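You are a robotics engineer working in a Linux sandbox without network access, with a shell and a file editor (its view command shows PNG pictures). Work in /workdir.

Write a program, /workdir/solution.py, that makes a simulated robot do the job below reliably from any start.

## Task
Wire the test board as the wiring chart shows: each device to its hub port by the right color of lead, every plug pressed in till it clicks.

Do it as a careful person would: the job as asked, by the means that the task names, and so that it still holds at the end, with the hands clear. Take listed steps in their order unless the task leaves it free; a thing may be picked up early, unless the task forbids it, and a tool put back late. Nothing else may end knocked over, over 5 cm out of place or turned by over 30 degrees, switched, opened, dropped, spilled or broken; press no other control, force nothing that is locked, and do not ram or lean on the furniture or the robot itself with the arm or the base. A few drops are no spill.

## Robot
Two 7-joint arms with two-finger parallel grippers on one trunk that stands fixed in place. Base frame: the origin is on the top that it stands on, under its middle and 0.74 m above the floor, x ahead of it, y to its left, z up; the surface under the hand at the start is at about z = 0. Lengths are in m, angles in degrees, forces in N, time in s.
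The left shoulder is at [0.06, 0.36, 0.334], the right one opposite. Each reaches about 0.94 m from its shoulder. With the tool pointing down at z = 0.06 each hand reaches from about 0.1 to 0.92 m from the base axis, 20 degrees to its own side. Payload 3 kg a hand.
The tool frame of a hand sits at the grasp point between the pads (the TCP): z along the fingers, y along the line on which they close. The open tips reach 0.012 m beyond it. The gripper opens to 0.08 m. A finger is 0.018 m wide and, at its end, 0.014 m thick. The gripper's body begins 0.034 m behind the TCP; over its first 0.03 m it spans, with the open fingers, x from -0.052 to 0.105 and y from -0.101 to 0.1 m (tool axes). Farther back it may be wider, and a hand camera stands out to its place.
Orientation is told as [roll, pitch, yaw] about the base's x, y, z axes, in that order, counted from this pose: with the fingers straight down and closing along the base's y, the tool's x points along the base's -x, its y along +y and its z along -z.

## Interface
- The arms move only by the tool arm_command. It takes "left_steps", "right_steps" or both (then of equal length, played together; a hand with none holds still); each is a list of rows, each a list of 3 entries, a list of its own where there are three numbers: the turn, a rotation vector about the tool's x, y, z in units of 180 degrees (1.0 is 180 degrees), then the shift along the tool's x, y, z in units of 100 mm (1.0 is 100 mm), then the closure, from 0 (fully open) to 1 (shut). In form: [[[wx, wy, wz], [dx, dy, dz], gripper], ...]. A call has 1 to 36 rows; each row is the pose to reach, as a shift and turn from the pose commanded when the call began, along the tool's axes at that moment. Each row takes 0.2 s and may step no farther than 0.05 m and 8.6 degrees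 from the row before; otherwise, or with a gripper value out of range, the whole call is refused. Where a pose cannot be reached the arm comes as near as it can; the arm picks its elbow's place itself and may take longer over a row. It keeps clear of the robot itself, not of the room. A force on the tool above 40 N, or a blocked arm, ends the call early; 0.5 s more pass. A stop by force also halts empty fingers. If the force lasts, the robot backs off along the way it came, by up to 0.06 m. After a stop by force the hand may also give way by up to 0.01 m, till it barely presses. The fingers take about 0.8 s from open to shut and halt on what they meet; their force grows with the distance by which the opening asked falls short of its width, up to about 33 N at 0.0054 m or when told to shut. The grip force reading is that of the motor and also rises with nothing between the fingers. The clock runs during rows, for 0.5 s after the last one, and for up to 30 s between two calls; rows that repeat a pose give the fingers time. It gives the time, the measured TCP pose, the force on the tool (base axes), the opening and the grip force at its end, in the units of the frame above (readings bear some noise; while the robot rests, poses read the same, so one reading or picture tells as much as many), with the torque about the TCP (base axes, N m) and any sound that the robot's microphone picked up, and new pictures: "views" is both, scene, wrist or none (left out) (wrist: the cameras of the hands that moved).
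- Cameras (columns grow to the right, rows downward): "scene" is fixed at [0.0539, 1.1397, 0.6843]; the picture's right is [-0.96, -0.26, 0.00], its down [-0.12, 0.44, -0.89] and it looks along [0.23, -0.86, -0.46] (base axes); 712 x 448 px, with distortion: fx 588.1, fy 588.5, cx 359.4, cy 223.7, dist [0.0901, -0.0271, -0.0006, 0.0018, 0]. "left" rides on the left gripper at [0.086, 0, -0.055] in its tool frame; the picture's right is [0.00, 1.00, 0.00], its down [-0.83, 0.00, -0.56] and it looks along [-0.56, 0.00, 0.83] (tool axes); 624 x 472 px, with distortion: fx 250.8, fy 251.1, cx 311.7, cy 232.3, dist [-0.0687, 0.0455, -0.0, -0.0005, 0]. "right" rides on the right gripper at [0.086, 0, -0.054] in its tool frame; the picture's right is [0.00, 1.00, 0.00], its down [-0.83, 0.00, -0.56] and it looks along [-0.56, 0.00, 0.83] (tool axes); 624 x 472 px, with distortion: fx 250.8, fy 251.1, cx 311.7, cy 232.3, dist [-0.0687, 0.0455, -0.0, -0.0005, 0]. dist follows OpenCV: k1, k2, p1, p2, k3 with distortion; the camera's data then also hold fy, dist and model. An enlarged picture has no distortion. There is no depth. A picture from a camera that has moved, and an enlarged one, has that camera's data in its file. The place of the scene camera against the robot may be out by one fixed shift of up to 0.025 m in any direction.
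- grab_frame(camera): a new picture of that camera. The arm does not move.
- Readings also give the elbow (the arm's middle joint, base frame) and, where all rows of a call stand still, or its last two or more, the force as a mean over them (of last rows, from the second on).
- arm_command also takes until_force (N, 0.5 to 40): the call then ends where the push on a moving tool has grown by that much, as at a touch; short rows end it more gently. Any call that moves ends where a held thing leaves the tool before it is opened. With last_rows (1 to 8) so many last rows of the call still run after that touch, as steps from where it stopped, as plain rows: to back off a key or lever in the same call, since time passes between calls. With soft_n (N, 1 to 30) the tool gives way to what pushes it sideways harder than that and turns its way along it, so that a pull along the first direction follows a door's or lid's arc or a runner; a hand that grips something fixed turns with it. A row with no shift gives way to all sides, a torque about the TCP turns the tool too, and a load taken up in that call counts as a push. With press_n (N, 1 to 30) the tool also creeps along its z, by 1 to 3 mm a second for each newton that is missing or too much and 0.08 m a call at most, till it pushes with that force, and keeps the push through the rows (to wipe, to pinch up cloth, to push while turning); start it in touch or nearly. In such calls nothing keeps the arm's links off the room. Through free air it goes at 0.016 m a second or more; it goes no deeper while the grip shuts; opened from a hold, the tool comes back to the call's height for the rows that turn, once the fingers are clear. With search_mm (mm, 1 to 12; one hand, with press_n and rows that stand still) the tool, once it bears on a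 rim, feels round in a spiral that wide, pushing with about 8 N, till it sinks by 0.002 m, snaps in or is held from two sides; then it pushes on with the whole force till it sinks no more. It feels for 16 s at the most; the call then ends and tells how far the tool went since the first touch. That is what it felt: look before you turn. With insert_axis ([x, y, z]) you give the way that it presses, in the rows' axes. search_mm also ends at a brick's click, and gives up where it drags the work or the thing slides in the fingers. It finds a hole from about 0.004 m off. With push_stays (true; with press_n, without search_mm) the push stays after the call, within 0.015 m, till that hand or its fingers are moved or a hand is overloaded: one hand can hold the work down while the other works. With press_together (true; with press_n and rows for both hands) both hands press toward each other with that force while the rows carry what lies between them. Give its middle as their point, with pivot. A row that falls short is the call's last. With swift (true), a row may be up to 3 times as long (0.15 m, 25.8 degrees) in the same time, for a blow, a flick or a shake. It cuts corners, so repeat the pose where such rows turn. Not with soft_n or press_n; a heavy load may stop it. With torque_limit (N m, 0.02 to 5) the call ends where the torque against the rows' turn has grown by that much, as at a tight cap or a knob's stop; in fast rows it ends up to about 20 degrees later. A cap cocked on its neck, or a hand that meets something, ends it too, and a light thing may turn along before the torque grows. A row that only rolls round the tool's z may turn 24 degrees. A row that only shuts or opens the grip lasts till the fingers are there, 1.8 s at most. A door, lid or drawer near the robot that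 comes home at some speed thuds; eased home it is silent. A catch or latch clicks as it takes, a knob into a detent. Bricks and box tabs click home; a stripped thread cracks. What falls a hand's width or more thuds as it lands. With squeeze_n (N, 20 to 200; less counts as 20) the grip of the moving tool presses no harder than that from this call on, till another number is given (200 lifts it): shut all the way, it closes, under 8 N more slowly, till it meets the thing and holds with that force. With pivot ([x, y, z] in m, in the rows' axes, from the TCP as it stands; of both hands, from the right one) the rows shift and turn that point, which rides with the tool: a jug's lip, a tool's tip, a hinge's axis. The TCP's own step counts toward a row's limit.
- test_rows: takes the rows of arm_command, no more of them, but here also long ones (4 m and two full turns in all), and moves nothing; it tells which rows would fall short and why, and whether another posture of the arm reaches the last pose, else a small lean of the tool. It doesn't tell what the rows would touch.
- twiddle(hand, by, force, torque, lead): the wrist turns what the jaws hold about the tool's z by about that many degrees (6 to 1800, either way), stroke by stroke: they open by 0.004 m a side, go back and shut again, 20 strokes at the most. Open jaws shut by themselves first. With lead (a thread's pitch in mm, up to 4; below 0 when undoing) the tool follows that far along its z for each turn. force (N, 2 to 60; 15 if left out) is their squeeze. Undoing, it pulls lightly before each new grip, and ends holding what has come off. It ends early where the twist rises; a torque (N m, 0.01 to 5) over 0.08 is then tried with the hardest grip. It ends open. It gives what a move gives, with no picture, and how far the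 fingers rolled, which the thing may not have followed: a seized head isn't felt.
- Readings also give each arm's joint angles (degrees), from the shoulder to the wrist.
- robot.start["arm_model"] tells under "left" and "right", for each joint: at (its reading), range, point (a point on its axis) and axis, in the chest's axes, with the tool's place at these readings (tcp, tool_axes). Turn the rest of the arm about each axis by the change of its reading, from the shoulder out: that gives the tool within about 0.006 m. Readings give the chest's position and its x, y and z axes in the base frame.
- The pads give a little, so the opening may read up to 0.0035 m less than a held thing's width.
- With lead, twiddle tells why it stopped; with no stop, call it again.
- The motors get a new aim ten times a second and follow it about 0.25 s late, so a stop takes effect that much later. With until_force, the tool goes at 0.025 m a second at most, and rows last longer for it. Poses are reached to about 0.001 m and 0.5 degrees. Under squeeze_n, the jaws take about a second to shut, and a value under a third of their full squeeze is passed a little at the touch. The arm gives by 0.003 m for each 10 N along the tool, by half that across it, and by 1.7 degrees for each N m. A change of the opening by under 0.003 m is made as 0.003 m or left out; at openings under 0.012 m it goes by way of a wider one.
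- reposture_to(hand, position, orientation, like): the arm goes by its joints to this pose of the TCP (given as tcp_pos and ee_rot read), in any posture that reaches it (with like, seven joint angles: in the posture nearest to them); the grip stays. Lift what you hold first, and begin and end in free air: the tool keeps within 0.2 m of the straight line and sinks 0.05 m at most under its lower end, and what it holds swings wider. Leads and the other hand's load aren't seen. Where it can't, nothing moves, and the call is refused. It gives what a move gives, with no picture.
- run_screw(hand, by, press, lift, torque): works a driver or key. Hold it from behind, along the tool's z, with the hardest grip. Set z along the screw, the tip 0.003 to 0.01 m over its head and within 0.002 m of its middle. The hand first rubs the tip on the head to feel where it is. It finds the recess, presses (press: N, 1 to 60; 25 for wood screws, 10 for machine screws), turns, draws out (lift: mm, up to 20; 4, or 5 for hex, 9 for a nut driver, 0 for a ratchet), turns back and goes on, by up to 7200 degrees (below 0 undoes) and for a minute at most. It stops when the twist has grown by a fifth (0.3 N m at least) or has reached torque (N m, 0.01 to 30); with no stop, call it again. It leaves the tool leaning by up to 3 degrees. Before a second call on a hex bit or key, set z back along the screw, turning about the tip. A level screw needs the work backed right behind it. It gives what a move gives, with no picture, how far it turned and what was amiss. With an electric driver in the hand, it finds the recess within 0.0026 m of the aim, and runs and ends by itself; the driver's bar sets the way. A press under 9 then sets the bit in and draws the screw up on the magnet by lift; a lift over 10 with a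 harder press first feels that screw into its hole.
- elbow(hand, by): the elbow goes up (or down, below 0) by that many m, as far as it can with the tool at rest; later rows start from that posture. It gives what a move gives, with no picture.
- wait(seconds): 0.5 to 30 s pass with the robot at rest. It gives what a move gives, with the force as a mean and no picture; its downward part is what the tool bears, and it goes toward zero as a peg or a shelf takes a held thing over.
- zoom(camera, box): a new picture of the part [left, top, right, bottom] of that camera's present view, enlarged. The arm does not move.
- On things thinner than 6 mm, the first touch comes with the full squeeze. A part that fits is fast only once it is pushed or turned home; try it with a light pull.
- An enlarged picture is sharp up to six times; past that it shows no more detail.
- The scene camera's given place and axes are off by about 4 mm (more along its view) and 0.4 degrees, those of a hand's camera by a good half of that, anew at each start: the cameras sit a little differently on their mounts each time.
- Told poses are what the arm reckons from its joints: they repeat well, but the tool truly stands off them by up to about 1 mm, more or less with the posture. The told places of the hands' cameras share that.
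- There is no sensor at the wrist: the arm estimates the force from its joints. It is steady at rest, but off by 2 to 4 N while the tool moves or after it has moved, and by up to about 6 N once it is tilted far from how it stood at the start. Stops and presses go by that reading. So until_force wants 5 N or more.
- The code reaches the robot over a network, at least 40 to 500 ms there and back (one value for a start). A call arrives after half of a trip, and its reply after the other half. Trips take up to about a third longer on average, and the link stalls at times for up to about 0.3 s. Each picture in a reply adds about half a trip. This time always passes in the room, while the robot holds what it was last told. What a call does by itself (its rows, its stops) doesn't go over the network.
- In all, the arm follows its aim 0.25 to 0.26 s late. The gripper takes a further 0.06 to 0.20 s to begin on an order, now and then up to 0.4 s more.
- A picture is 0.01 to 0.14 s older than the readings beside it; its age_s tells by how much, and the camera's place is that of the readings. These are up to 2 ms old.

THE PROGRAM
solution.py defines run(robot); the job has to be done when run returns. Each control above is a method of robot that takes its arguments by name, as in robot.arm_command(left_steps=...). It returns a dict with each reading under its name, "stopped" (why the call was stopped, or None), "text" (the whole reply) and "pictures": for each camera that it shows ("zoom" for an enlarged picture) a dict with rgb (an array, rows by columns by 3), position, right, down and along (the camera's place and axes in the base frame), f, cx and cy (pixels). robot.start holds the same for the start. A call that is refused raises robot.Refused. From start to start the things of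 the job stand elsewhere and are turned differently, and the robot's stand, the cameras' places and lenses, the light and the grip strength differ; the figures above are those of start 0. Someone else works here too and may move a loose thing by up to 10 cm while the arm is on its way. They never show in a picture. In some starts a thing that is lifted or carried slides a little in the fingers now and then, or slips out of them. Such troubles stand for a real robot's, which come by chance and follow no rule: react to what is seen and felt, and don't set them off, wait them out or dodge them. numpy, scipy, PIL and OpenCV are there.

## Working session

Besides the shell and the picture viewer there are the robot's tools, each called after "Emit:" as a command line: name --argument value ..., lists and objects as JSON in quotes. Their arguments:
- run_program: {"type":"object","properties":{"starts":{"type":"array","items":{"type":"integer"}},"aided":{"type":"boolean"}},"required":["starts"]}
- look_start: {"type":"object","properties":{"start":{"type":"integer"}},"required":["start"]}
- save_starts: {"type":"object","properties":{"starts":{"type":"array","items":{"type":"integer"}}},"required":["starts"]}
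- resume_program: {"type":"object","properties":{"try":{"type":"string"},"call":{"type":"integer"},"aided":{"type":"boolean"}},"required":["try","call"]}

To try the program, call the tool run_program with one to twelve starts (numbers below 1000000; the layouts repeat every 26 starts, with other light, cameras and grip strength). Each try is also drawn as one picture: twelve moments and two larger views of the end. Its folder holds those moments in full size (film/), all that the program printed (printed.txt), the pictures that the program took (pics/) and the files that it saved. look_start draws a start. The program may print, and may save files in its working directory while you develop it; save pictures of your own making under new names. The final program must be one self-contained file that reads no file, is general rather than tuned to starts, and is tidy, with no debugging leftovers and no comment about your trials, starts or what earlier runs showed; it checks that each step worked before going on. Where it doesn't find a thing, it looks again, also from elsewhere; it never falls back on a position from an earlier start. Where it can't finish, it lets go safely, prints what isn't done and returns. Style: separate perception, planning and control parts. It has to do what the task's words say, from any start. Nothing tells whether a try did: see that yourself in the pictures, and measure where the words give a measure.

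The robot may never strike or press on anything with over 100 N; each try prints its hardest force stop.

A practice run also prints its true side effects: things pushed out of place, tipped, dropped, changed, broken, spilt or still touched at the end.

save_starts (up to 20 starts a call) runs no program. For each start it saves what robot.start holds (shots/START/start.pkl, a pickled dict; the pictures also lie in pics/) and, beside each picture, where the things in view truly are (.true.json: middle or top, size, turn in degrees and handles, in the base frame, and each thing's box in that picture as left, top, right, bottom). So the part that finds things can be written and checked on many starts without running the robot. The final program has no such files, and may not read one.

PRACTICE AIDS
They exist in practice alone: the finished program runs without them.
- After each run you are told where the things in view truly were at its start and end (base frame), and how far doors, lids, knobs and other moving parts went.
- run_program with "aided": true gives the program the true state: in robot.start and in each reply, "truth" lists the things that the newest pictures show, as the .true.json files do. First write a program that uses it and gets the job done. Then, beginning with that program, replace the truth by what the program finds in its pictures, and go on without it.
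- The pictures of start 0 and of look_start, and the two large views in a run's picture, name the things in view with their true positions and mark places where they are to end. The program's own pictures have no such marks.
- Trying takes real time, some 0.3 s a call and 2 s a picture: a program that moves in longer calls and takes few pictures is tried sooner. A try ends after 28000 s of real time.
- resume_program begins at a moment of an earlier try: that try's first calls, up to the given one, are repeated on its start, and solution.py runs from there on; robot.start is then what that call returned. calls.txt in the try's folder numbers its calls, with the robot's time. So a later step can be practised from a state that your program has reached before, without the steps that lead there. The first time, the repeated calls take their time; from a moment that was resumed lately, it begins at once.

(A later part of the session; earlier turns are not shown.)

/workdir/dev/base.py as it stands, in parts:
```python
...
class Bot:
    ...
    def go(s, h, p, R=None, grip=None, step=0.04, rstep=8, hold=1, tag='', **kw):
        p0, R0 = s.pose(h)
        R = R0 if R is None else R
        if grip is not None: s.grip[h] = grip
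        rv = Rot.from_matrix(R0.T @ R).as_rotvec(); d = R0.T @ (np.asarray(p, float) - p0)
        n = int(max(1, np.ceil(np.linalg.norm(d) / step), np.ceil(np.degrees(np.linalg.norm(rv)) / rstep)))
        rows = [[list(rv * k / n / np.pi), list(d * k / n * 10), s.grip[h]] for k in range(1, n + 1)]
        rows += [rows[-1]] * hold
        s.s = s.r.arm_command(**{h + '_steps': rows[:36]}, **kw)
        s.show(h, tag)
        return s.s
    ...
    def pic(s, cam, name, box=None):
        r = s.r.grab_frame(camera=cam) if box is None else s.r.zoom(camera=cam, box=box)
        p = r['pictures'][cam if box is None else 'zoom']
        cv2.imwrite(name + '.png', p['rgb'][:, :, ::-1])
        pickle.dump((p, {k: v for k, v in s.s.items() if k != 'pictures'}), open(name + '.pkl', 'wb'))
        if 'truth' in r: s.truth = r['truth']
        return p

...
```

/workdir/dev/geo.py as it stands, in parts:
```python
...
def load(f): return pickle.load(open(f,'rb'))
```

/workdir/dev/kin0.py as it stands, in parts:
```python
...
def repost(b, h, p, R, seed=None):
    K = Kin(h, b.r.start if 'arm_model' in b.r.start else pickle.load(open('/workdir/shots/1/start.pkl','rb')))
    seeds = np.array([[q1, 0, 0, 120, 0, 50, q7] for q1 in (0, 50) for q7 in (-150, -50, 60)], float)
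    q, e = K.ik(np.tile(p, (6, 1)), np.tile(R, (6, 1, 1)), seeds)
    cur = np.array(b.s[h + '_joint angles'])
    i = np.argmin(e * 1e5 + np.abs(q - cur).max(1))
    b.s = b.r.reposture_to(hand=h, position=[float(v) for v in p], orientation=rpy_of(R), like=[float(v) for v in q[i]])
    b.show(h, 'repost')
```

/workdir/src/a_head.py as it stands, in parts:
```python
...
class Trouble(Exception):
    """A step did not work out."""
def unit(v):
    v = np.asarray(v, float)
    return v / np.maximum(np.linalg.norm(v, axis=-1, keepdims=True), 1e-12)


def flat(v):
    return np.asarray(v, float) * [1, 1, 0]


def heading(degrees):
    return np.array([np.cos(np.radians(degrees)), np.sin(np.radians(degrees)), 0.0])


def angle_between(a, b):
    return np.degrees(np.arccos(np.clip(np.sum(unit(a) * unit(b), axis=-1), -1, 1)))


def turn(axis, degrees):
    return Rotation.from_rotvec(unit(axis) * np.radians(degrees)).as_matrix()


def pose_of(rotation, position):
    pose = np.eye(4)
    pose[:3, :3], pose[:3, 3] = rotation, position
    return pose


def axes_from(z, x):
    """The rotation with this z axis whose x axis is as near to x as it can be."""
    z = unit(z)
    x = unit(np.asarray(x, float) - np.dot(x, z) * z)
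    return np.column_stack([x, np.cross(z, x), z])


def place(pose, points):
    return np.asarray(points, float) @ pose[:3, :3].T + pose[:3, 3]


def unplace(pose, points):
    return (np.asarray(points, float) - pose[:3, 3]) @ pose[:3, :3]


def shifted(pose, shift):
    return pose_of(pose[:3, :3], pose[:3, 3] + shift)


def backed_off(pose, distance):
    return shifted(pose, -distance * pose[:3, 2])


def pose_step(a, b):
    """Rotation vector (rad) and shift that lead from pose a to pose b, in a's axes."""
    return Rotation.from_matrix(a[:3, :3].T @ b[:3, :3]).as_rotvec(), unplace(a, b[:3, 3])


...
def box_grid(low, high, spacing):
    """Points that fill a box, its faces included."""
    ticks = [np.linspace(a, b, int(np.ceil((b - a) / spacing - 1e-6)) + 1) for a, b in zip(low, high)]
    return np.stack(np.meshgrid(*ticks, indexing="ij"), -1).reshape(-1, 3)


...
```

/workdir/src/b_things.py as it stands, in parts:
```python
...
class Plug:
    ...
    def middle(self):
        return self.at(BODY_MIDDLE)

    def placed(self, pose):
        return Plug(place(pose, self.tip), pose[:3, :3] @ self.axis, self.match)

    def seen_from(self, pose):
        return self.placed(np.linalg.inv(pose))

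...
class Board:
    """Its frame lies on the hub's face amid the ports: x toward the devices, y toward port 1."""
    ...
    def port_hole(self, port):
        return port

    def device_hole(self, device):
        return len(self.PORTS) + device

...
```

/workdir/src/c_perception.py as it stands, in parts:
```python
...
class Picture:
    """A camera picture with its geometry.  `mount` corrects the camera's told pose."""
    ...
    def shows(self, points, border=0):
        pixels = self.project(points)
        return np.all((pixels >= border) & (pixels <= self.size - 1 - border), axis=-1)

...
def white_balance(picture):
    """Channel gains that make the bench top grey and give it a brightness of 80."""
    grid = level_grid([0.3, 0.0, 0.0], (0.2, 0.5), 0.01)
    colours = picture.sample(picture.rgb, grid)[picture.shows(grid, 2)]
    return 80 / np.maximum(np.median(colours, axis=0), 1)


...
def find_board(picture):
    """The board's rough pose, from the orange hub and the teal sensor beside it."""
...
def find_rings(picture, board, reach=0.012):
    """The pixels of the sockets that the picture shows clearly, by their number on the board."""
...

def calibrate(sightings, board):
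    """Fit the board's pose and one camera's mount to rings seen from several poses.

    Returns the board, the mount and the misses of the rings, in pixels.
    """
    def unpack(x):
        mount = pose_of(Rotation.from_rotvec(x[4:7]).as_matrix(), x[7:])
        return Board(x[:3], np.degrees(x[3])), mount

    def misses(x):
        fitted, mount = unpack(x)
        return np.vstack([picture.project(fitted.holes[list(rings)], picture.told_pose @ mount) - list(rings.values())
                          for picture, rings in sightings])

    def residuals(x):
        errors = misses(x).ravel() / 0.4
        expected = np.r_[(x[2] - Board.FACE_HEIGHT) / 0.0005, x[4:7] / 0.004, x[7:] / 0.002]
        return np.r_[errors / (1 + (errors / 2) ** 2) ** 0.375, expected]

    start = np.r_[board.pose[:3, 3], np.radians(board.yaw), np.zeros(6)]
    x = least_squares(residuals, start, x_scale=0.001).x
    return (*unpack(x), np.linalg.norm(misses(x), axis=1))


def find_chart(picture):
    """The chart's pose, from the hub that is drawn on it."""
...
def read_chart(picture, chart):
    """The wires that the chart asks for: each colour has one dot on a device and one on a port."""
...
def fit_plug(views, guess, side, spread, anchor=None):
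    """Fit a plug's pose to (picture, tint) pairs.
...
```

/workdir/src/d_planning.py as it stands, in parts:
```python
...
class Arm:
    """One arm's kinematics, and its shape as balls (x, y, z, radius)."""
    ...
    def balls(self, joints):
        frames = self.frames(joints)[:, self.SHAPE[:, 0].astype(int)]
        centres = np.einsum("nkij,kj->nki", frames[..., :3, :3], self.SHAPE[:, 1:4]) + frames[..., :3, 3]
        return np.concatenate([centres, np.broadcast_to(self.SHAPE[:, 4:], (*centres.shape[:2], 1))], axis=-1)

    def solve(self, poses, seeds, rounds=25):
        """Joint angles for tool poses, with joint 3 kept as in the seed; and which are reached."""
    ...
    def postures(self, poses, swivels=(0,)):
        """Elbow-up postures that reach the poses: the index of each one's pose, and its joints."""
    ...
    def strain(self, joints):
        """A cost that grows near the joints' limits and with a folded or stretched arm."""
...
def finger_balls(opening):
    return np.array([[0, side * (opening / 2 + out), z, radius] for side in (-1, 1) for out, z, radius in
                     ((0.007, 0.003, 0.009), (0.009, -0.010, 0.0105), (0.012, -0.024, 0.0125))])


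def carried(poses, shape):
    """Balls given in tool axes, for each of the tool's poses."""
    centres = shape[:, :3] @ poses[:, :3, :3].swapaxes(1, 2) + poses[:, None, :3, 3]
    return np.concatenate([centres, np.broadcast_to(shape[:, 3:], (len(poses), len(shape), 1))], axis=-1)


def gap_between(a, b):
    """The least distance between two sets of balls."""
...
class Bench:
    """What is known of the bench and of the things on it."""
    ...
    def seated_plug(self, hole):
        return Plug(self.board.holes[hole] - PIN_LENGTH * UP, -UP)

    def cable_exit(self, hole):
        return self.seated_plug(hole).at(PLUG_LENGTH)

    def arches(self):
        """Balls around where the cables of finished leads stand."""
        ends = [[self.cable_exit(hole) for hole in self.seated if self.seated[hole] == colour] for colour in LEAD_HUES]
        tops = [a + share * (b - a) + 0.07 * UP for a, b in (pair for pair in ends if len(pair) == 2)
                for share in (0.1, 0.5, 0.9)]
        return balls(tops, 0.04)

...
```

View /workdir/view/a.png

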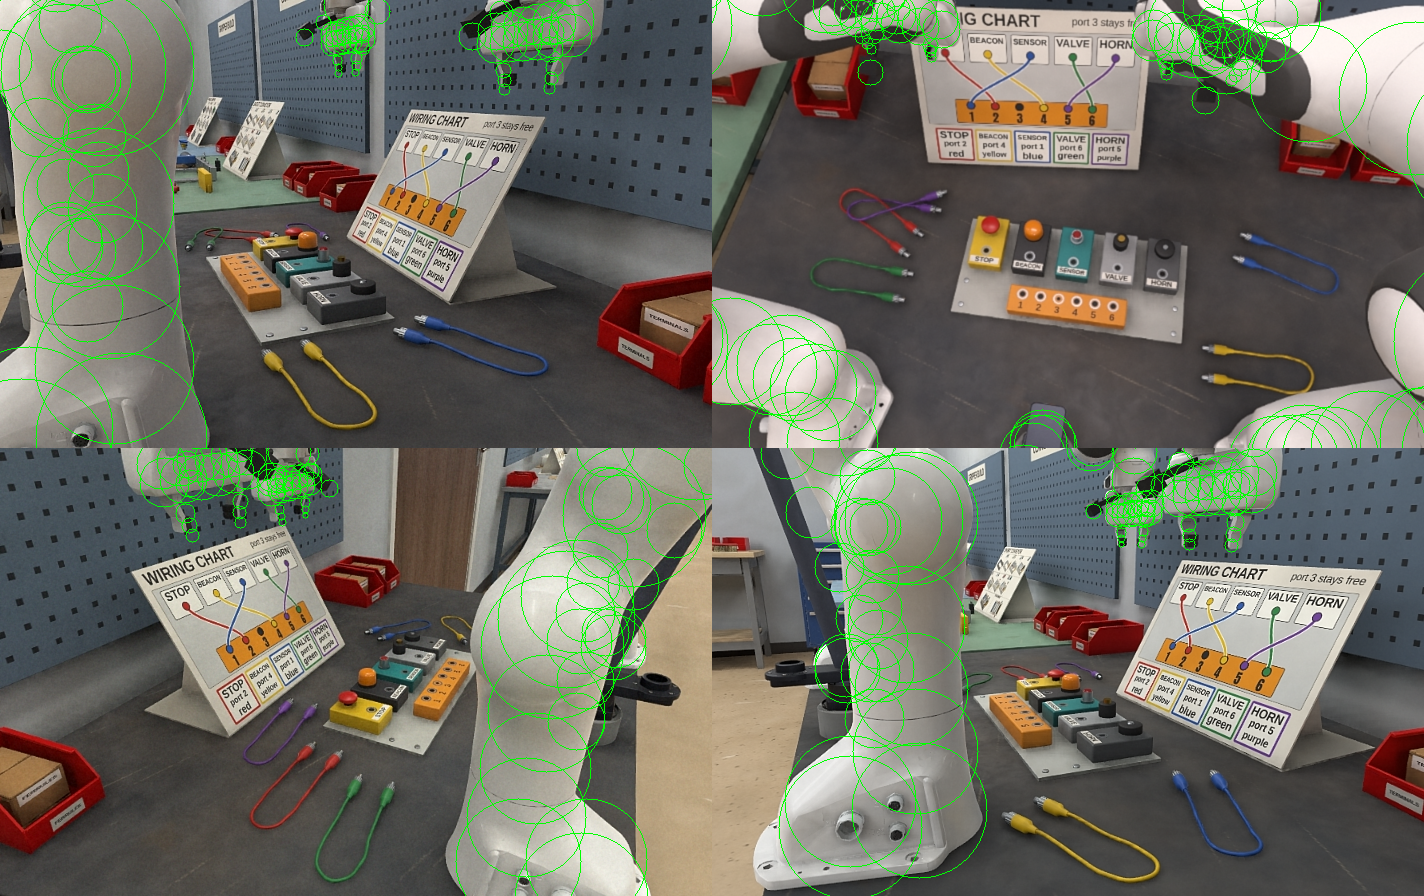

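```bash
cd /workdir && cat > src/e_planner.py <<'E'


WIDE, NARROW = 0.036, 0.024  # openings of the fingers
NUT_GRIP, BODY_GRIP = 0.011, 0.035  # how far behind its tip the two hands hold a plug
PICK_STANDOFF, TAKE_STANDOFF, HOLE_STANDOFF = 0.12, 0.07, 0.06
TETHER = 0.22  # how far a hand may take a plug from the cable exit of its seated mate
HANGING = 0.335  # how far the lower tip of a hanging lead lies under the hand
PARKED = np.array([-50.0, -12, 0, 112, 0, 78, -50])
UPRIGHT = Plug(BODY_GRIP * UP, UP)  # a plug as the taking hand holds it, in tool axes


@dataclass
class Reach:
    """A way for an arm to reach a pose; it goes the last stretch straight, from `ready`."""
    hand: str
    pose: np.ndarray
    joints: np.ndarray
    ready: np.ndarray
    cost: float
    opening: float = WIDE


@dataclass
class Load:
    """What a hand carries: a plug in tool axes, with the rest of its lead hanging or tied."""
    plug: Plug
    hanging: bool = False
    anchor: np.ndarray = None


def taking_pose(plug, giver_pose):
    """Where a hand must be to take a plug over from behind, with its camera toward the giver."""
    fingers = giver_pose[:3, 2]
    along = unit(plug.axis - max(plug.axis @ fingers - 0.05, 0) * fingers)
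    return pose_of(axes_from(along, -fingers), plug.at(BODY_GRIP))


def pose_for(held, plug, side):
    """The tool pose that brings a held plug to a place, with the tool's x toward `side`."""
    rotation = axes_from(plug.axis, side) @ axes_from(held.axis, [1, 0, 0]).T
    return pose_of(rotation, plug.tip - rotation @ held.tip)


class Planner:
    def __init__(self, start, bench):
        self.arms = {hand: Arm(hand, start) for hand in HANDS}
        self.bench = bench

    def shape(self, hand, joints, opening=WIDE):
        arm, joints = self.arms[hand], np.atleast_2d(joints)
        return np.concatenate([arm.balls(joints), carried(arm.tool(joints), finger_balls(opening))], axis=1)

    def clearance(self, hand, joints, other_joints=PARKED, opening=WIDE, load=None):
        """For each posture, how far the arm and its load keep from the bench and the robot."""
        arm, other = self.arms[hand], self.arms[OTHER[hand]]
        shape, tool = self.shape(hand, joints, opening), arm.tool(joints)
        robot = np.vstack([other.foot, self.shape(OTHER[hand], other_joints)[0]])
        gaps = [np.min((shape[..., 2] - shape[..., 3])[:, :len(Arm.SHAPE)], axis=1)]
        if load is not None:
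            shape = np.concatenate([shape, carried(tool, load.plug.balls())], axis=1)
        if load is not None and load.hanging:
            lead = carried(tool, balls([[-0.04, 0, 0]] * 4, 0.025)) - np.outer([0.1, 0.18, 0.25, HANGING - 0.02], [0, 0, 1, 0])
            gaps += [gap_between(lead, self.bench.arches()) + 0.01, lead[:, -1, 2] - 0.02]
            shape = np.concatenate([shape, lead], axis=1)
        outer = shape[:, Arm.FROM_WRIST:]
        gaps += [self.bench.clearance(shape[:, 3:]), gap_between(shape[:, 3:], robot), gap_between(outer, arm.foot),
                 gap_between(outer, shape[:, :Arm.NEAR_SHOULDER])]
        return np.min(gaps, axis=0)

    def reaches(self, hand, poses, costs, standoff=0.0, least=0.02, opening=WIDE, load=None, swivels=(0,), other=PARKED):
        """The ways to reach any of the poses from this far back along the tool, the best first."""
        arm, poses = self.arms[hand], np.reshape(poses, (-1, 4, 4))
        index, joints = arm.postures(poses, swivels)
        if len(index) == 0:
            return []
        ready, reached = arm.solve(np.array([backed_off(pose, standoff) for pose in poses[index]]), joints, 8)
        near, far = (self.clearance(hand, posture, other, opening, load) for posture in (joints, ready))
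        cost = (np.broadcast_to(costs, len(poses))[index] + np.maximum(arm.strain(joints), arm.strain(ready))
                + 2 * np.maximum(1 - (np.minimum(near, far) - least) / 0.015, 0) ** 2)
        usable = reached & (np.minimum(near, far) >= least) & (np.abs(ready - joints).max(axis=1) < 45)
        return [Reach(hand, poses[index[i]], joints[i], ready[i], cost[i], opening) for i in np.argsort(cost) if usable[i]]

    def route(self, hand, start, goal, other_joints, load=None):
        """Postures that lead from start to goal when the joints go evenly from each to the next."""
        arm = self.arms[hand]
        shares = np.linspace(0, 1, 33)[:, None]
        even, swell = start + shares * (goal - start), np.sin(np.pi * shares)
        ends = arm.tool(even[[0, -1]])[:, :3, 3]
        least = min(0.015, self.clearance(hand, even[[0, -1]], other_joints, load=load).min() - 0.004)

        def cost(path):
            tool = arm.tool(path)[:, :3, 3]
            gaps = self.clearance(hand, path, other_joints, load=load)
            stretch = np.zeros(len(path)) if load is None or load.anchor is None else np.linalg.norm(tool - load.anchor, axis=1)
            if (gaps.min() < least or stretch.max() > max(TETHER, stretch[0], stretch[-1]) + 0.01
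                    or tool[:, 2].min() < min(0.1, ends[:, 2].min() - 0.005) or np.abs(tool[:, 1]).max() > 0.68):
                return np.inf
            brushes = gap_between(self.shape(hand, path)[:, Arm.FROM_WRIST:], self.bench.arches())
            return (np.linalg.norm(np.diff(tool, axis=0), axis=1).sum() + np.abs(np.diff(path, axis=0)).max(axis=1).sum() / 500
                    + 3 * np.mean(np.maximum(1 - gaps / 0.05, 0) ** 2) + np.mean(np.maximum(0.5 - brushes / 0.04, 0)))

        paths = [even]
        for bulge in product((0, 0.08), (0,), (0, 0.06, 0.14)):
            poses = arm.tool(even)
            poses[:, :3, 3] = ends[0] + shares * (ends[1] - ends[0]) + swell * bulge
            path, reached = arm.solve(poses, even, 10)
            if reached[1:-1].all() and np.abs(np.diff(path, axis=0)).max() < 20:
                paths.append(np.vstack([start, path[1:-1], goal]))
        costs = [cost(path) for path in paths]
        dice = np.random.default_rng(0)
        while len(paths) < 300 and (np.isinf(min(costs)) or 10 < len(paths) < 40):
            detour = dice.normal(0, 8 + len(paths) / 10, 7) * [1, 1, 0.5, 1, 1, 1, 1] * swell ** dice.uniform(0.6, 1.4)
            paths.append(np.clip(even + detour, np.minimum(arm.low + 3, even), np.maximum(arm.high - 3, even)))
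            costs.append(cost(paths[-1]))
        if np.isinf(min(costs)):
            raise Trouble(f"no clear route for the {hand} arm")
        path = paths[int(np.argmin(costs))]
        return self.corners(hand, path, np.clip(0.4 * self.clearance(hand, path, other_joints, load=load), 0.004, 0.02))

    def corners(self, hand, path, leeway):
        """As few of a path's postures as keep the arm within the leeway of that path."""
        arm, kept = self.arms[hand], [0]
        centres, tool = arm.balls(path)[..., :3], arm.tool(path)[:, :3, 3]
        while kept[-1] < len(path) - 1:
            first = kept[-1]
            for last in range(len(path) - 1, first, -1):
                part, count = slice(first, last + 1), last - first + 1
                off = np.linalg.norm(arm.balls(np.linspace(path[first], path[last], count))[..., :3] - centres[part], axis=2)
                bow = np.linalg.norm(np.linspace(tool[first], tool[last], count) - tool[part], axis=1).max()
                sag = min(tool[first, 2], tool[last, 2]) - tool[part, 2].min()
                if np.all(off.max(axis=1) <= leeway[part]) and bow < 0.12 and sag < 0.02:
                    break
            kept.append(last)
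        return path[kept[1:]]

    def grasps(self, hand, colour, plug, any_way=False):
        """Ways to pick a plug up by its nut.  With any_way, also ways that only serve to shift it."""
        bench = self.bench
        others = [other.balls() for plugs in bench.loose.values() for other in plugs
                  if np.linalg.norm(other.middle - plug.middle) > 0.01]
        others = np.vstack([np.zeros((0, 4))] + others)
        cables = balls(np.vstack(list(bench.cables.values())), CABLE_RADIUS)
        forward = unit(flat(plug.axis))
        grip = plug.at(0.024 if any_way else NUT_GRIP)
        skews = (0, -30, 30, -60, 60, 180, -150, 150, -120, 120) if any_way else (0, -14, 14)
        found = []
        for opening, aside in ((0.05, 0),) if any_way else ((WIDE, 0), (NARROW, 0), (NARROW, 0.003), (NARROW, -0.003)):
            fingers = finger_balls(opening)
            swept = balls([[x, y, 0.006] for x in (-0.006, 0.006) for y in np.linspace(-1, 1, 9) * (opening / 2 + 0.011)], 0.005)
            poses, costs = [], []
            for skew, lean in product(skews, (0, 11, 22, -6)):
                rotation = axes_from(-UP, turn(UP, skew) @ forward) @ turn([0, 1, 0], -lean)
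                depth = 0.012 * abs(rotation[2, 2]) + 0.009 * abs(rotation[2, 0])
                floor = bench.height_under(grip + box_grid([-0.02, -0.02, 0], [0.02, 0.02, 0], 0.02)).max()
                pose = pose_of(rotation, grip + aside * rotation[:, 1] - 0.006 * rotation[:, 2])
                pose = shifted(pose, max(floor + 0.0015 + depth - pose[2, 3], 0) * UP)
                snags = gap_between(carried(pose[None], swept), cables)[0] < 0
                if snags:
                    pose = shifted(pose, np.clip(floor + 0.0045 + depth - pose[2, 3], 0, 0.003) * UP)
                room = gap_between(carried(pose[None], fingers), others)[0]
                if room > -0.004 and unplace(pose, grip)[2] < 0.0115:
                    poses.append(pose)
                    costs.append((lean / (20 if lean > 0 else 6)) ** 2 + abs((skew + 90) % 180 - 90) / 7 + 4 * snags
                                 + (opening == NARROW) * 0.5 + abs(aside) * 200 + max(1 - room / 0.004, 0) * 2)
            if poses:
                found += self.reaches(hand, poses, costs, PICK_STANDOFF, 0.003, opening, swivels=(0, -30, 30))
        return sorted(found, key=lambda reach: reach.cost)

    def lifts(self, hand, grasp, held):
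        """Postures in which a lead that was picked up hangs free."""
        inward = unit(flat(self.bench.board.middle - grasp.pose[:3, 3]))
        steps = list(product((0, 0.06, 0.12, 0.2), (0, 0.06, 0.12), (0.41, 0.47, 0.55)))
        poses = [pose_of(grasp.pose[:3, :3], flat(grasp.pose[:3, 3]) + inward * a + [b, 0, z]) for a, b, z in steps]
        found = self.reaches(hand, poses, [10 * (a + b + z) for a, b, z in steps], load=Load(held, hanging=True),
                             swivels=(grasp.joints[2],))
        return [reach for reach in found if abs(reach.joints[6] - grasp.joints[6]) < 100]

    def handovers(self, giver, start, load):
        """Pairs of reaches that bring the two hands together in a V, the best first."""
        taker, board = OTHER[giver], self.bench.board
        across = np.array([0.0, 1.0 if taker == "left" else -1.0, 0.0])
        if load.anchor is None:
            places = [np.array(place_) for place_ in product((0.32, 0.4), (-0.06, 0.0, 0.06), (0.48, 0.57))]
        else:
            aims = product((0.0, 0.3, 0.6), (-0.35, 0.0, 0.35), (1.0,))
            places = [load.anchor + (TETHER - 0.015) * unit(aim) for aim in aims]
        poses, costs = [], []
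        for position, swing, lean, slope in product(places, (-25, 0, 25), (0, 18, 36), (32, 45, 58)):
            frame = turn(UP, swing) @ turn([0, 1, 0], lean)
            axis = frame @ (-np.cos(np.radians(slope)) * across - np.sin(np.radians(slope)) * UP)
            fingers = axes_from(axis, frame @ -UP)
            rotation = fingers @ axes_from(load.plug.axis, UP).T
            pose = pose_of(rotation, position)
            hang = -UP if load.anchor is None else unit(load.anchor - place(pose, load.plug.at(PLUG_LENGTH + 0.03)))
            poses.append(pose)
            costs.append((fingers[:, 1] @ hang / 0.25) ** 2 + max(hang @ axis - 0.75, 0) * 6
                         + np.linalg.norm(position - board.middle) * 2)
        givings = self.reaches(giver, poses, costs, 0.0, 0.025, load=load)
        givings = sorted(givings, key=lambda reach: reach.cost + np.abs(reach.joints - start).max() / 200)[:150]
        takings = [taking_pose(load.plug.placed(giving.pose), giving.pose) for giving in givings]
        pairs = []
        for taking in self.reaches(taker, takings, 0.0, TAKE_STANDOFF, 0.025) if takings else []:
            giving = givings[int(np.argmin([np.abs(pose - taking.pose).sum() for pose in takings]))]
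            a, b = self.shape(giver, giving.joints), self.shape(taker, taking.joints)
            gap = min(gap_between(a[:, :-len(Arm.HAND) - 6], b)[0], gap_between(a, b[:, :-len(Arm.HAND) - 6])[0])
            brush = gap_between(np.concatenate([a, b], axis=1), self.bench.arches())[0]
            if gap > 0.02:
                pairs.append((giving.cost + taking.cost + max(1 - brush / 0.03, 0), giving, taking))
        return [pair[1:] for pair in sorted(pairs, key=lambda pair: pair[0])]

    def insertions(self, hand, hole, toward, held=UPRIGHT):
        """Ways to press a held plug into a hole with its cable leaving about `toward` a point."""
        seat = self.bench.seated_plug(hole)
        sides = [heading(self.bench.board.yaw + yaw) for yaw in range(0, 360, 15)]
        turns = np.array([angle_between(-side, flat(toward - seat.tip)) for side in sides])
        poses = np.array([pose_for(held, seat, side) for side in sides])
        return self.reaches(hand, poses[turns < 115], (turns[turns < 115] / 50) ** 2, HOLE_STANDOFF, 0.002, NARROW)

    def landing_spots(self, colour, hole):
        """Places where the loose plug of a lead may be laid down, with what each costs."""
        bench, spots = self.bench, []
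        others = np.vstack([balls(bench.cables[other], 0) for other in LEAD_HUES if other != colour]
                           + [plug.balls() for other in LEAD_HUES if other != colour for plug in bench.loose[other]])
        for yaw, distance in product(range(100, 261, 10), (0.17, 0.21)):
            away = heading(bench.board.yaw + yaw)
            plug = Plug(flat(bench.board.holes[hole]) + distance * away + PLUG_RADIUS * UP, away)
            room = min(bench.clearance(plug.balls()), gap_between(plug.balls(), np.vstack([arm.foot for arm in self.arms.values()])))
            if room < 0.015 or plug.tip[0] < Bench.TOP[0][0] + 0.05:
                continue
            hands = [pose_of(axes_from(-UP, turn(UP, skew) @ away), plug.at(NUT_GRIP) + 0.006 * UP) for skew in (-30, 0, 30)]
            best = np.full(len(hands), 8.0)
            for reach in (reach for hand in HANDS for reach in self.reaches(hand, hands, 0.0, PICK_STANDOFF, 0.003)):
                k = int(np.argmin([np.abs(pose - reach.pose).sum() for pose in hands]))
                best[k] = min(best[k], reach.cost)
            crowding = max(1 - gap_between(plug.balls(), others) / 0.06, 0)
            spots.append((plug, best.mean() + 6 * crowding + 2 * max(1 - room / 0.05, 0)))
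        return sorted(spots, key=lambda spot: spot[1])

    def landings(self, hand, hole, spots, held=UPRIGHT):
        """Ways to lay the hanging plug down while taking the held one to its hole, the best first.

        Each is a path of postures and the insertion that it leads to.
        """
        arm, found = self.arms[hand], []
        for spot, spot_cost in spots[:6]:
            for insertion in self.insertions(hand, hole, spot.tip, held)[:4]:
                end = backed_off(insertion.pose, HOLE_STANDOFF)
                over = flat(spot.tip + 0.04 * insertion.pose[:3, 0] - end[:3, 3])
                course = ((1, HANGING + 0.05), (1, HANGING - 0.005), (0.7, HANGING - 0.03), (0.35, HANGING - 0.085), (0.1, 0.18))
                poses = np.array([shifted(end, share * over + (z - end[2, 3]) * UP) for share, z in course])
                path, reached = arm.solve(poses, np.tile(insertion.ready, (len(poses), 1)))
                path = np.vstack([path, insertion.ready])
                room = self.clearance(hand, path, load=Load(held)).min()
                if reached.all() and room > 0.015 and np.abs(np.diff(path, axis=0)).max() < 50:
                    found.append((spot_cost + insertion.cost + arm.strain(path).max() / 2, path, insertion))
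        return sorted(found, key=lambda landing: landing[0])
E
python3 - <<'E'
p='/workdir/src/d_planning.py'; s=open(p).read()
s=s.replace('''    def arches(self):''','''    def height_under(self, points):
        """The height of the table, or of the board, under each of the points."""
        local = unplace(self.board.pose, points)[..., None, :2]
        low, high = np.moveaxis(np.array((Board.PLATE, Board.HUB) + Board.DEVICES), 1, 0)
        over = np.all((local >= low[:, :2]) & (local <= high[:, :2]), axis=-1)
        return np.max(over * (high[:, 2] + Board.FACE_HEIGHT), axis=-1)

    def arches(self):''')
open(p,'w').write(s)
E
cat > dev/lay.py <<'E'
import sys,pickle,json,time,glob
exec(''.join(open(f).read() for f in sorted(glob.glob('/workdir/src/[a-e]_*.py'))))
np.set_printoptions(precision=3,suppress=True,linewidth=170)
def layout(i):
    s=pickle.load(open(f'/workdir/shots/{i}/start.pkl','rb'))
    T=[]
    for c in ('scene','left','right'):
        for t in json.load(open(f'/workdir/shots/{i}/pics/000_{c}.true.json'))['things']:
            if not any(u['name']==t['name'] and u.get('centre')==t.get('centre') for u in T): T.append(t)
    return s,T
E
python3 - <<'E'
exec(open('/workdir/dev/lay.py').read())
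s,T=layout(3)
print([(t['name'],t.get('centre'),t.get('yaw')) for t in T if 'plug' not in t['name'] and 'lead' not in t['name']])
for i in range(26):
    s,T=layout(i); b=None
    for c in ('left','right','scene'):
        p=Picture(s['pictures'][c]); p=Picture(s['pictures'][c],white_balance(p)); b=b or find_board(p)
    print(i,sum('plug' in t['name'] for t in T),sum('lead' in t['name'] for t in T),None if b is None else (b.pose[:2,3],round(b.yaw)),end=' | ')
A=Arm('left',s); print(A.tool(PARKED))
E
```

```text
[('wiring chart', [0.591, -0.218, 0.133], -84.0)]
0 10 5 None | 1 9 5 None | 2 10 5 None | 3 10 5 (array([ 0.271, -0.101]), 0) | 4 10 5 None | 5 10 5 (array([ 0.246, -0.012]), 0) | 6 9 4 None | 7 10 5 (array([ 0.267, -0.   ]), 0) | 8 10 5 (array([0.256, 0.001]), 0) | 9 10 5 None | 10 10 5 (array([ 0.255, -0.003]), 0) | 11 10 5 None | 12 10 5 (array([0.258, 0.007]), 0) | 13 9 5 None | 14 9 4 None | 15 10 5 (array([ 0.252, -0.001]), 0) | 16 8 3 (array([ 0.272, -0.034]), -1) | 17 10 5 (array([0.25 , 0.004]), 0) | 18 8 5 None | 19 10 5 None | 20 10 5 None | 21 8 4 None | 22 10 5 (array([0.269, 0.003]), 0) | 23 9 4 None | 24 9 5 None | 25 9 4 None | [[-1.    -0.     0.022  0.383]
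 [ 0.     1.     0.027  0.745]
 [-0.022  0.027 -0.999  0.471]
 [ 0.     0.     0.     1.   ]]
numpy/_core/fromnumeric.py:3860: RuntimeWarning: Mean of empty slice.
  return _methods._mean(a, axis=axis, dtype=dtype,
numpy/_core/_methods.py:136: RuntimeWarning: invalid value encountered in divide
  ret = um.true_divide(
```

```bash
cd /workdir && python3 - <<'E'
exec(open('/workdir/dev/lay.py').read())
s,T=layout(3); A=Arm('left',s)
for p in ([0.28,0.58,0.52],[0.25,0.58,0.58],[0.22,0.56,0.62]):
    i,q=A.postures(np.array([pose_of(turn(UP,45)@TOOL_DOWN,p)])); print(q.round(), A.balls(q)[0][:,:3].min(0),A.balls(q)[0][:,:3].max(0))
E
cat > src/f_control.py <<'E'


# ======================================================================================
# Control
# ======================================================================================

class Rig:
    """The robot's calls, in terms of poses and finger openings."""

    def __init__(self, robot):
        self.robot = robot
        self.state = robot.start
        self.closure = {hand: 1 - WIDE / 0.08 for hand in HANDS}

    def pose(self, hand):
        rotation = Rotation.from_euler("xyz", self.state[f"{hand}_ee_rot"], degrees=True).as_matrix()
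        return pose_of(rotation @ TOOL_DOWN, self.state[f"{hand}_tcp_pos"])

    def joints(self, hand):
        return np.array(self.state[f"{hand}_joint angles"], float)

    def holds(self, hand):
        return self.closure[hand] == 1 and self.state[f"{hand}_finger_gap"] > 0.008

    def call(self, control, **arguments):
        try:
            self.state = getattr(self.robot, control)(**arguments)
        except self.robot.Refused as refusal:
            raise Trouble(f"the robot refused {control}: {refusal}") from None
        dev_call(self, control, arguments)  # DEV
        return self.state

    def rows(self, hand, steps, **options):
        """Play (rotation vector, shift) steps, counted from where the tool is."""
        rows = [[(spin / np.pi).tolist(), (shift * 10).tolist(), float(self.closure[hand])] for spin, shift in steps]
        return self.call("arm_command", **{f"{hand}_steps": rows}, **options)

    def line(self, hand, pose, stride=0.025, **options):
        """Take the tool straight to a pose and let it settle there."""
        spin, shift = pose_step(self.pose(hand), pose)
        count = int(np.clip(np.ceil(max(np.linalg.norm(shift) / stride, np.degrees(np.linalg.norm(spin)) / 6)), 1, 35))
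        shares = np.append(np.arange(1, count + 1) / count, 1)
        return self.rows(hand, [(spin * share, shift * share) for share in shares], **options)

    def stay(self, hand, count=2, **options):
        return self.rows(hand, [(np.zeros(3), np.zeros(3))] * count, **options)

    def set_fingers(self, hand, opening):
        closure = 1 - opening / 0.08
        if closure != self.closure[hand]:
            self.closure[hand] = closure
            self.stay(hand, 3)

    def reposture(self, hand, pose, joints):
        angles = Rotation.from_matrix(pose[:3, :3] @ TOOL_DOWN).as_euler("xyz", degrees=True)
        return self.call("reposture_to", hand=hand, position=pose[:3, 3].tolist(), orientation=angles.tolist(),
                         like=joints.tolist())

    def wait(self, seconds):
        self.call("wait", seconds=seconds)

    def snapshot(self, hand):
        return self.call("grab_frame", camera=hand)["pictures"][hand]


class Job:
    """Surveys the bench, then connects one plug after the other."""

    def __init__(self, robot):
        self.rig = Rig(robot)
        self.bench = Bench()
        self.planner = Planner(robot.start, self.bench)
        self.gains, self.mounts = {}, {hand: np.eye(4) for hand in HANDS}
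        self.boards = {}  # the board's pose as each arm reckons it
        self.wires = []
        self.setbacks = {colour: 0 for colour in LEAD_HUES}

    # ---- moving ----------------------------------------------------------------------

    def follow(self, hand, postures):
        holding = self.rig.holds(hand)
        for joints in postures:
            if np.abs(joints - self.rig.joints(hand)).max() < 0.5:
                continue
            pose = self.planner.arms[hand].tool(joints)
            stopped = self.rig.reposture(hand, pose, joints)["stopped"]
            if holding and not self.rig.holds(hand):
                raise Trouble(f"the plug slipped out of the {hand} hand")
            if stopped or np.linalg.norm(self.rig.pose(hand)[:3, 3] - pose[:3, 3]) > 0.01:
                raise Trouble(f"the {hand} arm did not get through: {stopped}")

    def travel(self, hand, joints, load=None):
        if np.abs(joints - self.rig.joints(hand)).max() >= 0.5:
            self.follow(hand, self.planner.route(hand, self.rig.joints(hand), joints, self.rig.joints(OTHER[hand]), load))

    def park(self, hand):
        self.travel(hand, PARKED)

    def move_straight(self, hand, pose, **options):
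        stopped = self.rig.line(hand, pose, **options)["stopped"]
        spin, shift = pose_step(self.rig.pose(hand), pose)
        if np.linalg.norm(shift) > 0.004 or np.linalg.norm(spin) > 0.05:
            raise Trouble(f"the {hand} hand fell short of its aim: {stopped}")

    def go_and_look(self, hand, poses, costs=0.0):
        """Go to the best of the poses that can be reached, and take a picture."""
        now, other = self.rig.joints(hand), self.rig.joints(OTHER[hand])
        reaches = self.planner.reaches(hand, poses, costs, least=0.025, other=other)
        if not reaches:
            raise Trouble(f"the {hand} hand cannot get to where it should look from")
        self.travel(hand, min(reaches, key=lambda reach: reach.cost + np.abs(reach.joints - now).max() / 100).joints)
        return self.look(hand)

    # ---- looking ---------------------------------------------------------------------

    def look(self, hand):
        self.rig.wait(0.5)
        data = self.rig.snapshot(hand)
        if hand not in self.gains:
            self.gains[hand] = white_balance(Picture(data))
        picture = Picture(data, self.gains[hand], self.mounts[hand])
        picture.hidden = robot_outlines(picture, self.rig.pose(hand), self.rig.state[f"{hand}_finger_gap"], np.vstack(
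            [self.planner.shape(OTHER[hand], self.rig.joints(OTHER[hand]))[0]] + [arm.foot for arm in self.planner.arms.values()]))
        dev_picture(self, hand, picture, data)  # DEV
        return picture

    def overview(self, hand, ahead=0.0, inward=0.0):
        """A picture of one half of the bench."""
        side = 1 if hand == "left" else -1
        return self.go_and_look(hand, pose_of(turn([0, 1, 0], 15) @ TOOL_DOWN, [0.38 + ahead, side * (0.27 - inward), 0.42]))

    def survey(self):
        """Find the board and the chart, read the chart and calibrate the hands' cameras."""
        for hand in HANDS:
            pose = self.rig.pose(hand)
            self.move_straight(hand, shifted(pose, [-0.03, 0.0, max(0.42 - pose[2, 3], 0.0)]))
        for hand in HANDS:
            self.park(OTHER[hand])
            board = self.locate_board(hand)
            if not self.wires:
                self.locate_chart(hand)
            self.calibrate_camera(hand, board)
        self.find_leads()

    def locate_board(self, hand):
        for ahead, inward in ((-0.03, 0.27), (0.0, 0.1), (0.05, 0.37), (0.1, 0.2)):
            board = find_board(self.overview(hand, ahead, inward))
            if board is not None:
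                self.bench.board = self.bench.board or board
                return board
        raise Trouble("the test board is not to be seen")

    def locate_chart(self, hand):
        y = self.bench.board.middle[1]
        for position, pitch in (((0.36, y, 0.4), -15), ((0.38, y - 0.12, 0.45), -10), ((0.38, y + 0.12, 0.45), -10),
                                ((0.33, y, 0.5), -20)):
            picture = self.go_and_look(hand, pose_of(turn([0, 1, 0], pitch) @ TOOL_DOWN, position))
            chart = find_chart(picture)
            wires = chart and read_chart(picture, chart)
            if wires:
                self.bench.chart, self.wires = chart, wires
                return
        raise Trouble("the wiring chart cannot be read")

    def calibrate_camera(self, hand, board):
        side, sightings = 1 if hand == "left" else -1, []
        for yaw, height in ((0, 0.17), (-100, 0.15), (-190, 0.17), (30, 0.2), (-60, 0.13)):
            poses = [pose_of(turn(UP, side * yaw) @ TOOL_DOWN, flat(board.middle) + [ahead, 0, height]) for ahead in (0, 0.03)]
            picture = self.go_and_look(hand, poses, [0, 1])
            rings = find_rings(picture, board if sightings else find_board(picture) or board)
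            if len(rings) < 6:
                continue
            sightings.append((picture, rings))
            board, self.mounts[hand], misses = calibrate(sightings, board)
            dev_note("calibrate", hand, board.pose[:3, 3], board.yaw, len(rings), np.median(misses), misses.max(), self.mounts[hand][:3, 3])  # DEV
            if len(sightings) >= 3 and np.median(misses) < 1.5:
                self.boards[hand] = self.bench.board = board
                return
        raise Trouble(f"the {hand} camera does not make out the sockets")

    def missing(self, colour):
        """How many plugs of a lead are neither seated nor known to lie somewhere."""
        return 2 - list(self.bench.seated.values()).count(colour) - len(self.bench.loose[colour])

    def find_leads(self, colours=tuple(LEAD_HUES)):
        """Look over the bench till all loose plugs of these leads are found."""
        for colour in colours:
            self.bench.loose[colour] = []
        for ahead, inward in ((0.0, 0.0), (-0.05, 0.25), (0.0, -0.2), (0.12, 0.0)):
            for hand in HANDS[::-1]:
                if ahead or inward:
                    self.park(OTHER[hand])
                picture = self.overview(hand, ahead, inward)
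                note_bins(self.bench, picture)
                note_leads(self.bench, picture, self.rig.pose(hand)[:3, 3], 0.33)
            if not any(self.missing(colour) for colour in colours):
                return

    # ---- handling a plug -------------------------------------------------------------

    def approach(self, grasp, colour, plug, any_way=False):
        """Go over a plug and look again, till the grasp that was planned suits what is seen."""
        hand = grasp.hand
        for _ in range(4):
            self.rig.set_fingers(hand, grasp.opening)
            self.travel(hand, grasp.ready)
            far = self.look(hand)
            note_leads(self.bench, far, plug.middle, 0.16)
            plug = min(self.bench.loose[colour], key=lambda seen: np.linalg.norm(seen.middle - plug.middle), default=None)
            options = [] if plug is None else self.planner.grasps(hand, colour, plug, any_way)
            if not options:
                raise Trouble(f"the {colour} plug is not where the {hand} hand can pick it up")
            here = self.rig.joints(hand)
            grasp = min(options, key=lambda option: option.cost + np.abs(option.ready - here).max() / 20)
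            if np.abs(grasp.ready - here).max() > 15 or not far.shows(plug.middle, 100):
                continue
            self.rig.set_fingers(hand, grasp.opening)
            self.move_straight(hand, backed_off(grasp.pose, 0.045))
            near = self.look(hand)
            seen = fit_plug([(picture, lead_image(self.bench, picture, colour)) for picture in (far, near)], plug, UP, LYING)
            dev_plug(self, "near", colour, seen)  # DEV
            if seen.match > 0.6 and np.linalg.norm(seen.middle - plug.middle) < 0.012:
                self.bench.loose[colour] = [seen if known is plug else known for known in self.bench.loose[colour]]
                options = self.planner.grasps(hand, colour, seen, any_way)
                options = [option for option in options if np.abs(option.joints - grasp.joints).max() < 20]
                if options:
                    return options[0], seen
            self.move_straight(hand, backed_off(grasp.pose, PICK_STANDOFF))
        raise Trouble(f"the {colour} plug could not be made out well enough")

    def pick(self, grasp, colour, plug, any_way=False):
        """Pick a plug up.  Returns the grasp, and the plug in the hand's axes."""
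        hand = grasp.hand
        self.park(OTHER[hand])
        grasp, plug = self.approach(grasp, colour, plug, any_way)
        self.rig.set_fingers(hand, grasp.opening)
        self.move_straight(hand, backed_off(grasp.pose, 0.02))
        self.move_straight(hand, grasp.pose, stride=0.005, until_force=9)
        self.rig.set_fingers(hand, 0.0)
        held = plug.seen_from(self.rig.pose(hand))
        self.bench.loose[colour] = [other for other in self.bench.loose[colour] if other is not plug]
        if self.rig.holds(hand):
            self.move_straight(hand, backed_off(grasp.pose, 0.07))
        if not self.rig.holds(hand):
            raise Trouble(f"the {hand} hand did not get hold of the {colour} plug")
        return grasp, self.measure_held(hand, colour, between_pads(held, NUT_GRIP))

    def measure_held(self, hand, colour, expected, second_view=None):
        """The plug in a hand, in that hand's axes."""
        pictures = [self.look(hand)] + ([] if second_view is None else [second_view])
        pose = self.rig.pose(hand)
        plug = fit_held_plug(pictures, colour, expected.placed(pose), pose)
        dev_plug(self, "held " + hand, colour, plug, pose)  # DEV
        if plug.match < 0.5:
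            raise Trouble(f"the {colour} plug cannot be made out in the {hand} hand")
        return plug.seen_from(pose)

    def hand_over(self, giver, colour, load):
        """Pass the plug to the other hand.  Returns it in that hand's axes."""
        taker = OTHER[giver]
        self.rig.set_fingers(taker, WIDE)
        for _ in range(3):
            self.park(taker)
            pairs = self.planner.handovers(giver, self.rig.joints(giver), load)
            if not pairs:
                raise Trouble(f"the hands cannot meet with the {colour} plug")
            giving, taking = pairs[0]
            self.travel(giver, giving.joints, load)
            self.travel(taker, taking.ready)
            load.plug = self.measure_held(giver, colour, load.plug, self.look(taker))
            plug = load.plug.placed(self.rig.pose(giver))
            pose = taking_pose(plug, self.rig.pose(giver))
            if angle_between(pose[:3, 2], taking.pose[:3, 2]) < 15:
                break
        else:
            raise Trouble(f"the {colour} plug keeps turning in the {giver} hand")
        self.move_straight(taker, backed_off(pose, 0.045))
        self.move_straight(taker, pose, stride=0.01, until_force=10)
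        self.rig.set_fingers(taker, 0.0)
        if not self.rig.holds(taker):
            raise Trouble(f"the {taker} hand missed the {colour} plug")
        self.rig.set_fingers(giver, WIDE)
        self.move_straight(giver, backed_off(self.rig.pose(giver), 0.08))
        held = self.measure_held(taker, colour, between_pads(plug.seen_from(self.rig.pose(taker)), BODY_GRIP), self.look(giver))
        self.park(giver)
        return held

    def aim(self, hand, colour, hole, side, held):
        """Bring the pin right over the hole.  Returns the tool's pose for the seated plug."""
        seat = self.bench.seated_plug(hole)
        seat.tip = self.boards[hand].holes[hole] - PIN_LENGTH * UP
        for _ in range(3):
            self.move_straight(hand, shifted(pose_for(held, seat, side), (PIN_LENGTH + 0.022) * UP))
            before, held = held, self.measure_held(hand, colour, held)
            if angle_between(before.axis, held.axis) < 5 and np.linalg.norm(before.tip - held.tip) < 0.004:
                break
        return pose_for(held, seat, side), held

    def press_in(self, hand, seat):
        """Feel for the hole and press the plug home.  Tells whether it clicked."""
        def height():
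            return self.rig.pose(hand)[2, 3] - seat[2, 3]

        def clicked():
            return "snap" in str(self.rig.state.get("heard")) or "click" in str(self.rig.state.get("heard"))

        self.move_straight(hand, shifted(seat, (PIN_LENGTH + 0.005) * UP))
        self.rig.line(hand, shifted(seat, -0.002 * UP), stride=0.003, until_force=6)
        dev_note("touch", height())  # DEV
        if not clicked() and height() > 0.008:
            self.rig.stay(hand, 3, press_n=15, search_mm=5, insert_axis=(-seat[2, :3]).tolist())
            dev_note("searched", height(), self.rig.pose(hand)[:3, 3] - seat[:3, 3])  # DEV
        for depth in (0.006, 0.009):
            if clicked() or height() > 0.008:
                break
            self.rig.line(hand, shifted(self.rig.pose(hand), -(height() + depth) * UP), stride=0.003)
            dev_note("pressed", height(), self.rig.state[hand + "_force"], self.rig.state.get("heard"))  # DEV
        return clicked()

    def insert(self, insertion, colour, hole, held):
        hand = insertion.hand
        for _ in range(3):
            seat, held = self.aim(hand, colour, hole, insertion.pose[:3, 0], held)
            if self.press_in(hand, seat):
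                self.bench.seated[hole] = colour
                self.rig.set_fingers(hand, NARROW)
                self.move_straight(hand, backed_off(self.rig.pose(hand), 0.1))
                return
            self.move_straight(hand, shifted(self.rig.pose(hand), 0.025 * UP))
        raise Trouble(f"the {colour} plug does not click in")

    def connect_first_end(self, grasp, colour, plug, hole):
        """Put one plug of a lead into its hole and lay the other one down near it."""
        giver, taker = grasp.hand, OTHER[grasp.hand]
        spots = self.planner.landing_spots(colour, hole)
        grasp, held = self.pick(grasp, colour, plug)
        self.bench.loose[colour], self.bench.cables[colour] = [], np.zeros((0, 3))
        lifts = self.planner.lifts(giver, grasp, held)
        if not lifts:
            raise Trouble(f"there is no room to lift the {colour} lead")
        self.travel(giver, lifts[0].joints, Load(held))
        held = self.hand_over(giver, colour, Load(held, hanging=True))
        landings = self.planner.landings(taker, hole, spots, held)
        if not landings:
            raise Trouble(f"there is no way to bring the {colour} lead to its port")
        _, path, insertion = landings[0]
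        self.travel(taker, path[0], Load(held, hanging=True))
        self.rig.wait(3)
        self.follow(taker, path[1:])
        self.insert(insertion, colour, hole, held)
        spot = flat(self.planner.arms[taker].tool(path[0])[:3, 3])
        poses = [pose_of(insertion.pose[:3, :3], flat(insertion.pose[:3, 3]) * share + spot * (1 - share) + height * UP)
                 for share, height in product((0.3, 0.7), (0.24, 0.32))]
        note_leads(self.bench, self.go_and_look(taker, poses, [0, 1, 1, 2]), insertion.pose[:3, 3], 0.3)

    def connect_second_end(self, grasp, colour, plug, hole, seated_hole):
        """Put the other plug of a lead into its hole."""
        giver, taker = grasp.hand, OTHER[grasp.hand]
        anchor = self.bench.cable_exit(seated_hole)
        _, held = self.pick(grasp, colour, plug)
        self.bench.cables[colour] = np.zeros((0, 3))
        held = self.hand_over(giver, colour, Load(held, anchor=anchor))
        insertions = self.planner.insertions(taker, hole, anchor, held)
        if not insertions:
            raise Trouble(f"there is no way to bring the {colour} plug to its device")
        self.travel(taker, insertions[0].ready, Load(held, anchor=anchor))
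        self.insert(insertions[0], colour, hole, held)

    # ---- the whole job ---------------------------------------------------------------

    def open_holes(self, wire):
        holes = (self.bench.board.port_hole(wire.port), self.bench.board.device_hole(wire.device))
        return [hole for hole in holes if hole not in self.bench.seated]

    def next_step(self):
        """The cheapest plug to go on with; a lead that is begun comes first."""
        steps = []
        begun = [wire for wire in self.wires if len(self.open_holes(wire)) == 1 and self.setbacks[wire.colour] < 3]
        for wire in begun or [wire for wire in self.wires if self.open_holes(wire)]:
            hole = self.open_holes(wire)[0]
            for hand in HANDS:
                toward = self.bench.board.middle if hole >= len(Board.PORTS) else self.bench.board.holes[hole] - [1, 0, 0]
                insertions = self.planner.insertions(OTHER[hand], hole, toward)
                for plug in self.bench.loose[wire.colour] if insertions else []:
                    in_the_way = plug.middle[0] < 0.24 and abs(plug.middle[1]) < 0.3
                    for grasp in self.planner.grasps(hand, wire.colour, plug)[:1]:
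                        cost = grasp.cost + insertions[0].cost + 5 * self.setbacks[wire.colour] - 4 * in_the_way
                        steps.append((cost, wire, plug, grasp))
        dev_note("steps", [(round(s[0], 1), s[1].colour, s[3].hand, s[2].middle[:2]) for s in sorted(steps, key=lambda s: s[0])[:4]])  # DEV
        return min(steps, key=lambda step: step[0], default=None)

    def wire_up(self):
        while any(self.open_holes(wire) for wire in self.wires):
            step = self.next_step()
            if step is None:
                raise Trouble("no plug can be picked up")
            _, wire, plug, grasp = step
            holes = self.open_holes(wire)
            if len(holes) == 2:
                self.connect_first_end(grasp, wire.colour, plug, holes[0])
            else:
                seated_hole = next(hole for hole, colour in self.bench.seated.items() if colour == wire.colour)
                self.connect_second_end(grasp, wire.colour, plug, holes[0], seated_hole)


def run(robot):
    job = Job(robot)
    try:
        dev_main(job)  # DEV
        job.survey()
        job.wire_up()
    except Trouble as trouble:
        print("Not done:", trouble)
    dev_end(job)  # DEV
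E
```

```text
[[-45. -43.   0. 130.  -0.  93.  -0.]] [-0.086  0.215  0.334] [0.334 0.634 0.757]
[[-49. -43.   0. 120.  -0. 103.  -4.]] [-0.079  0.211  0.334] [0.304 0.634 0.817]
[[-51. -45.   0. 114.  -0. 110.  -6.]] [-0.082  0.201  0.334] [0.274 0.614 0.857]
```

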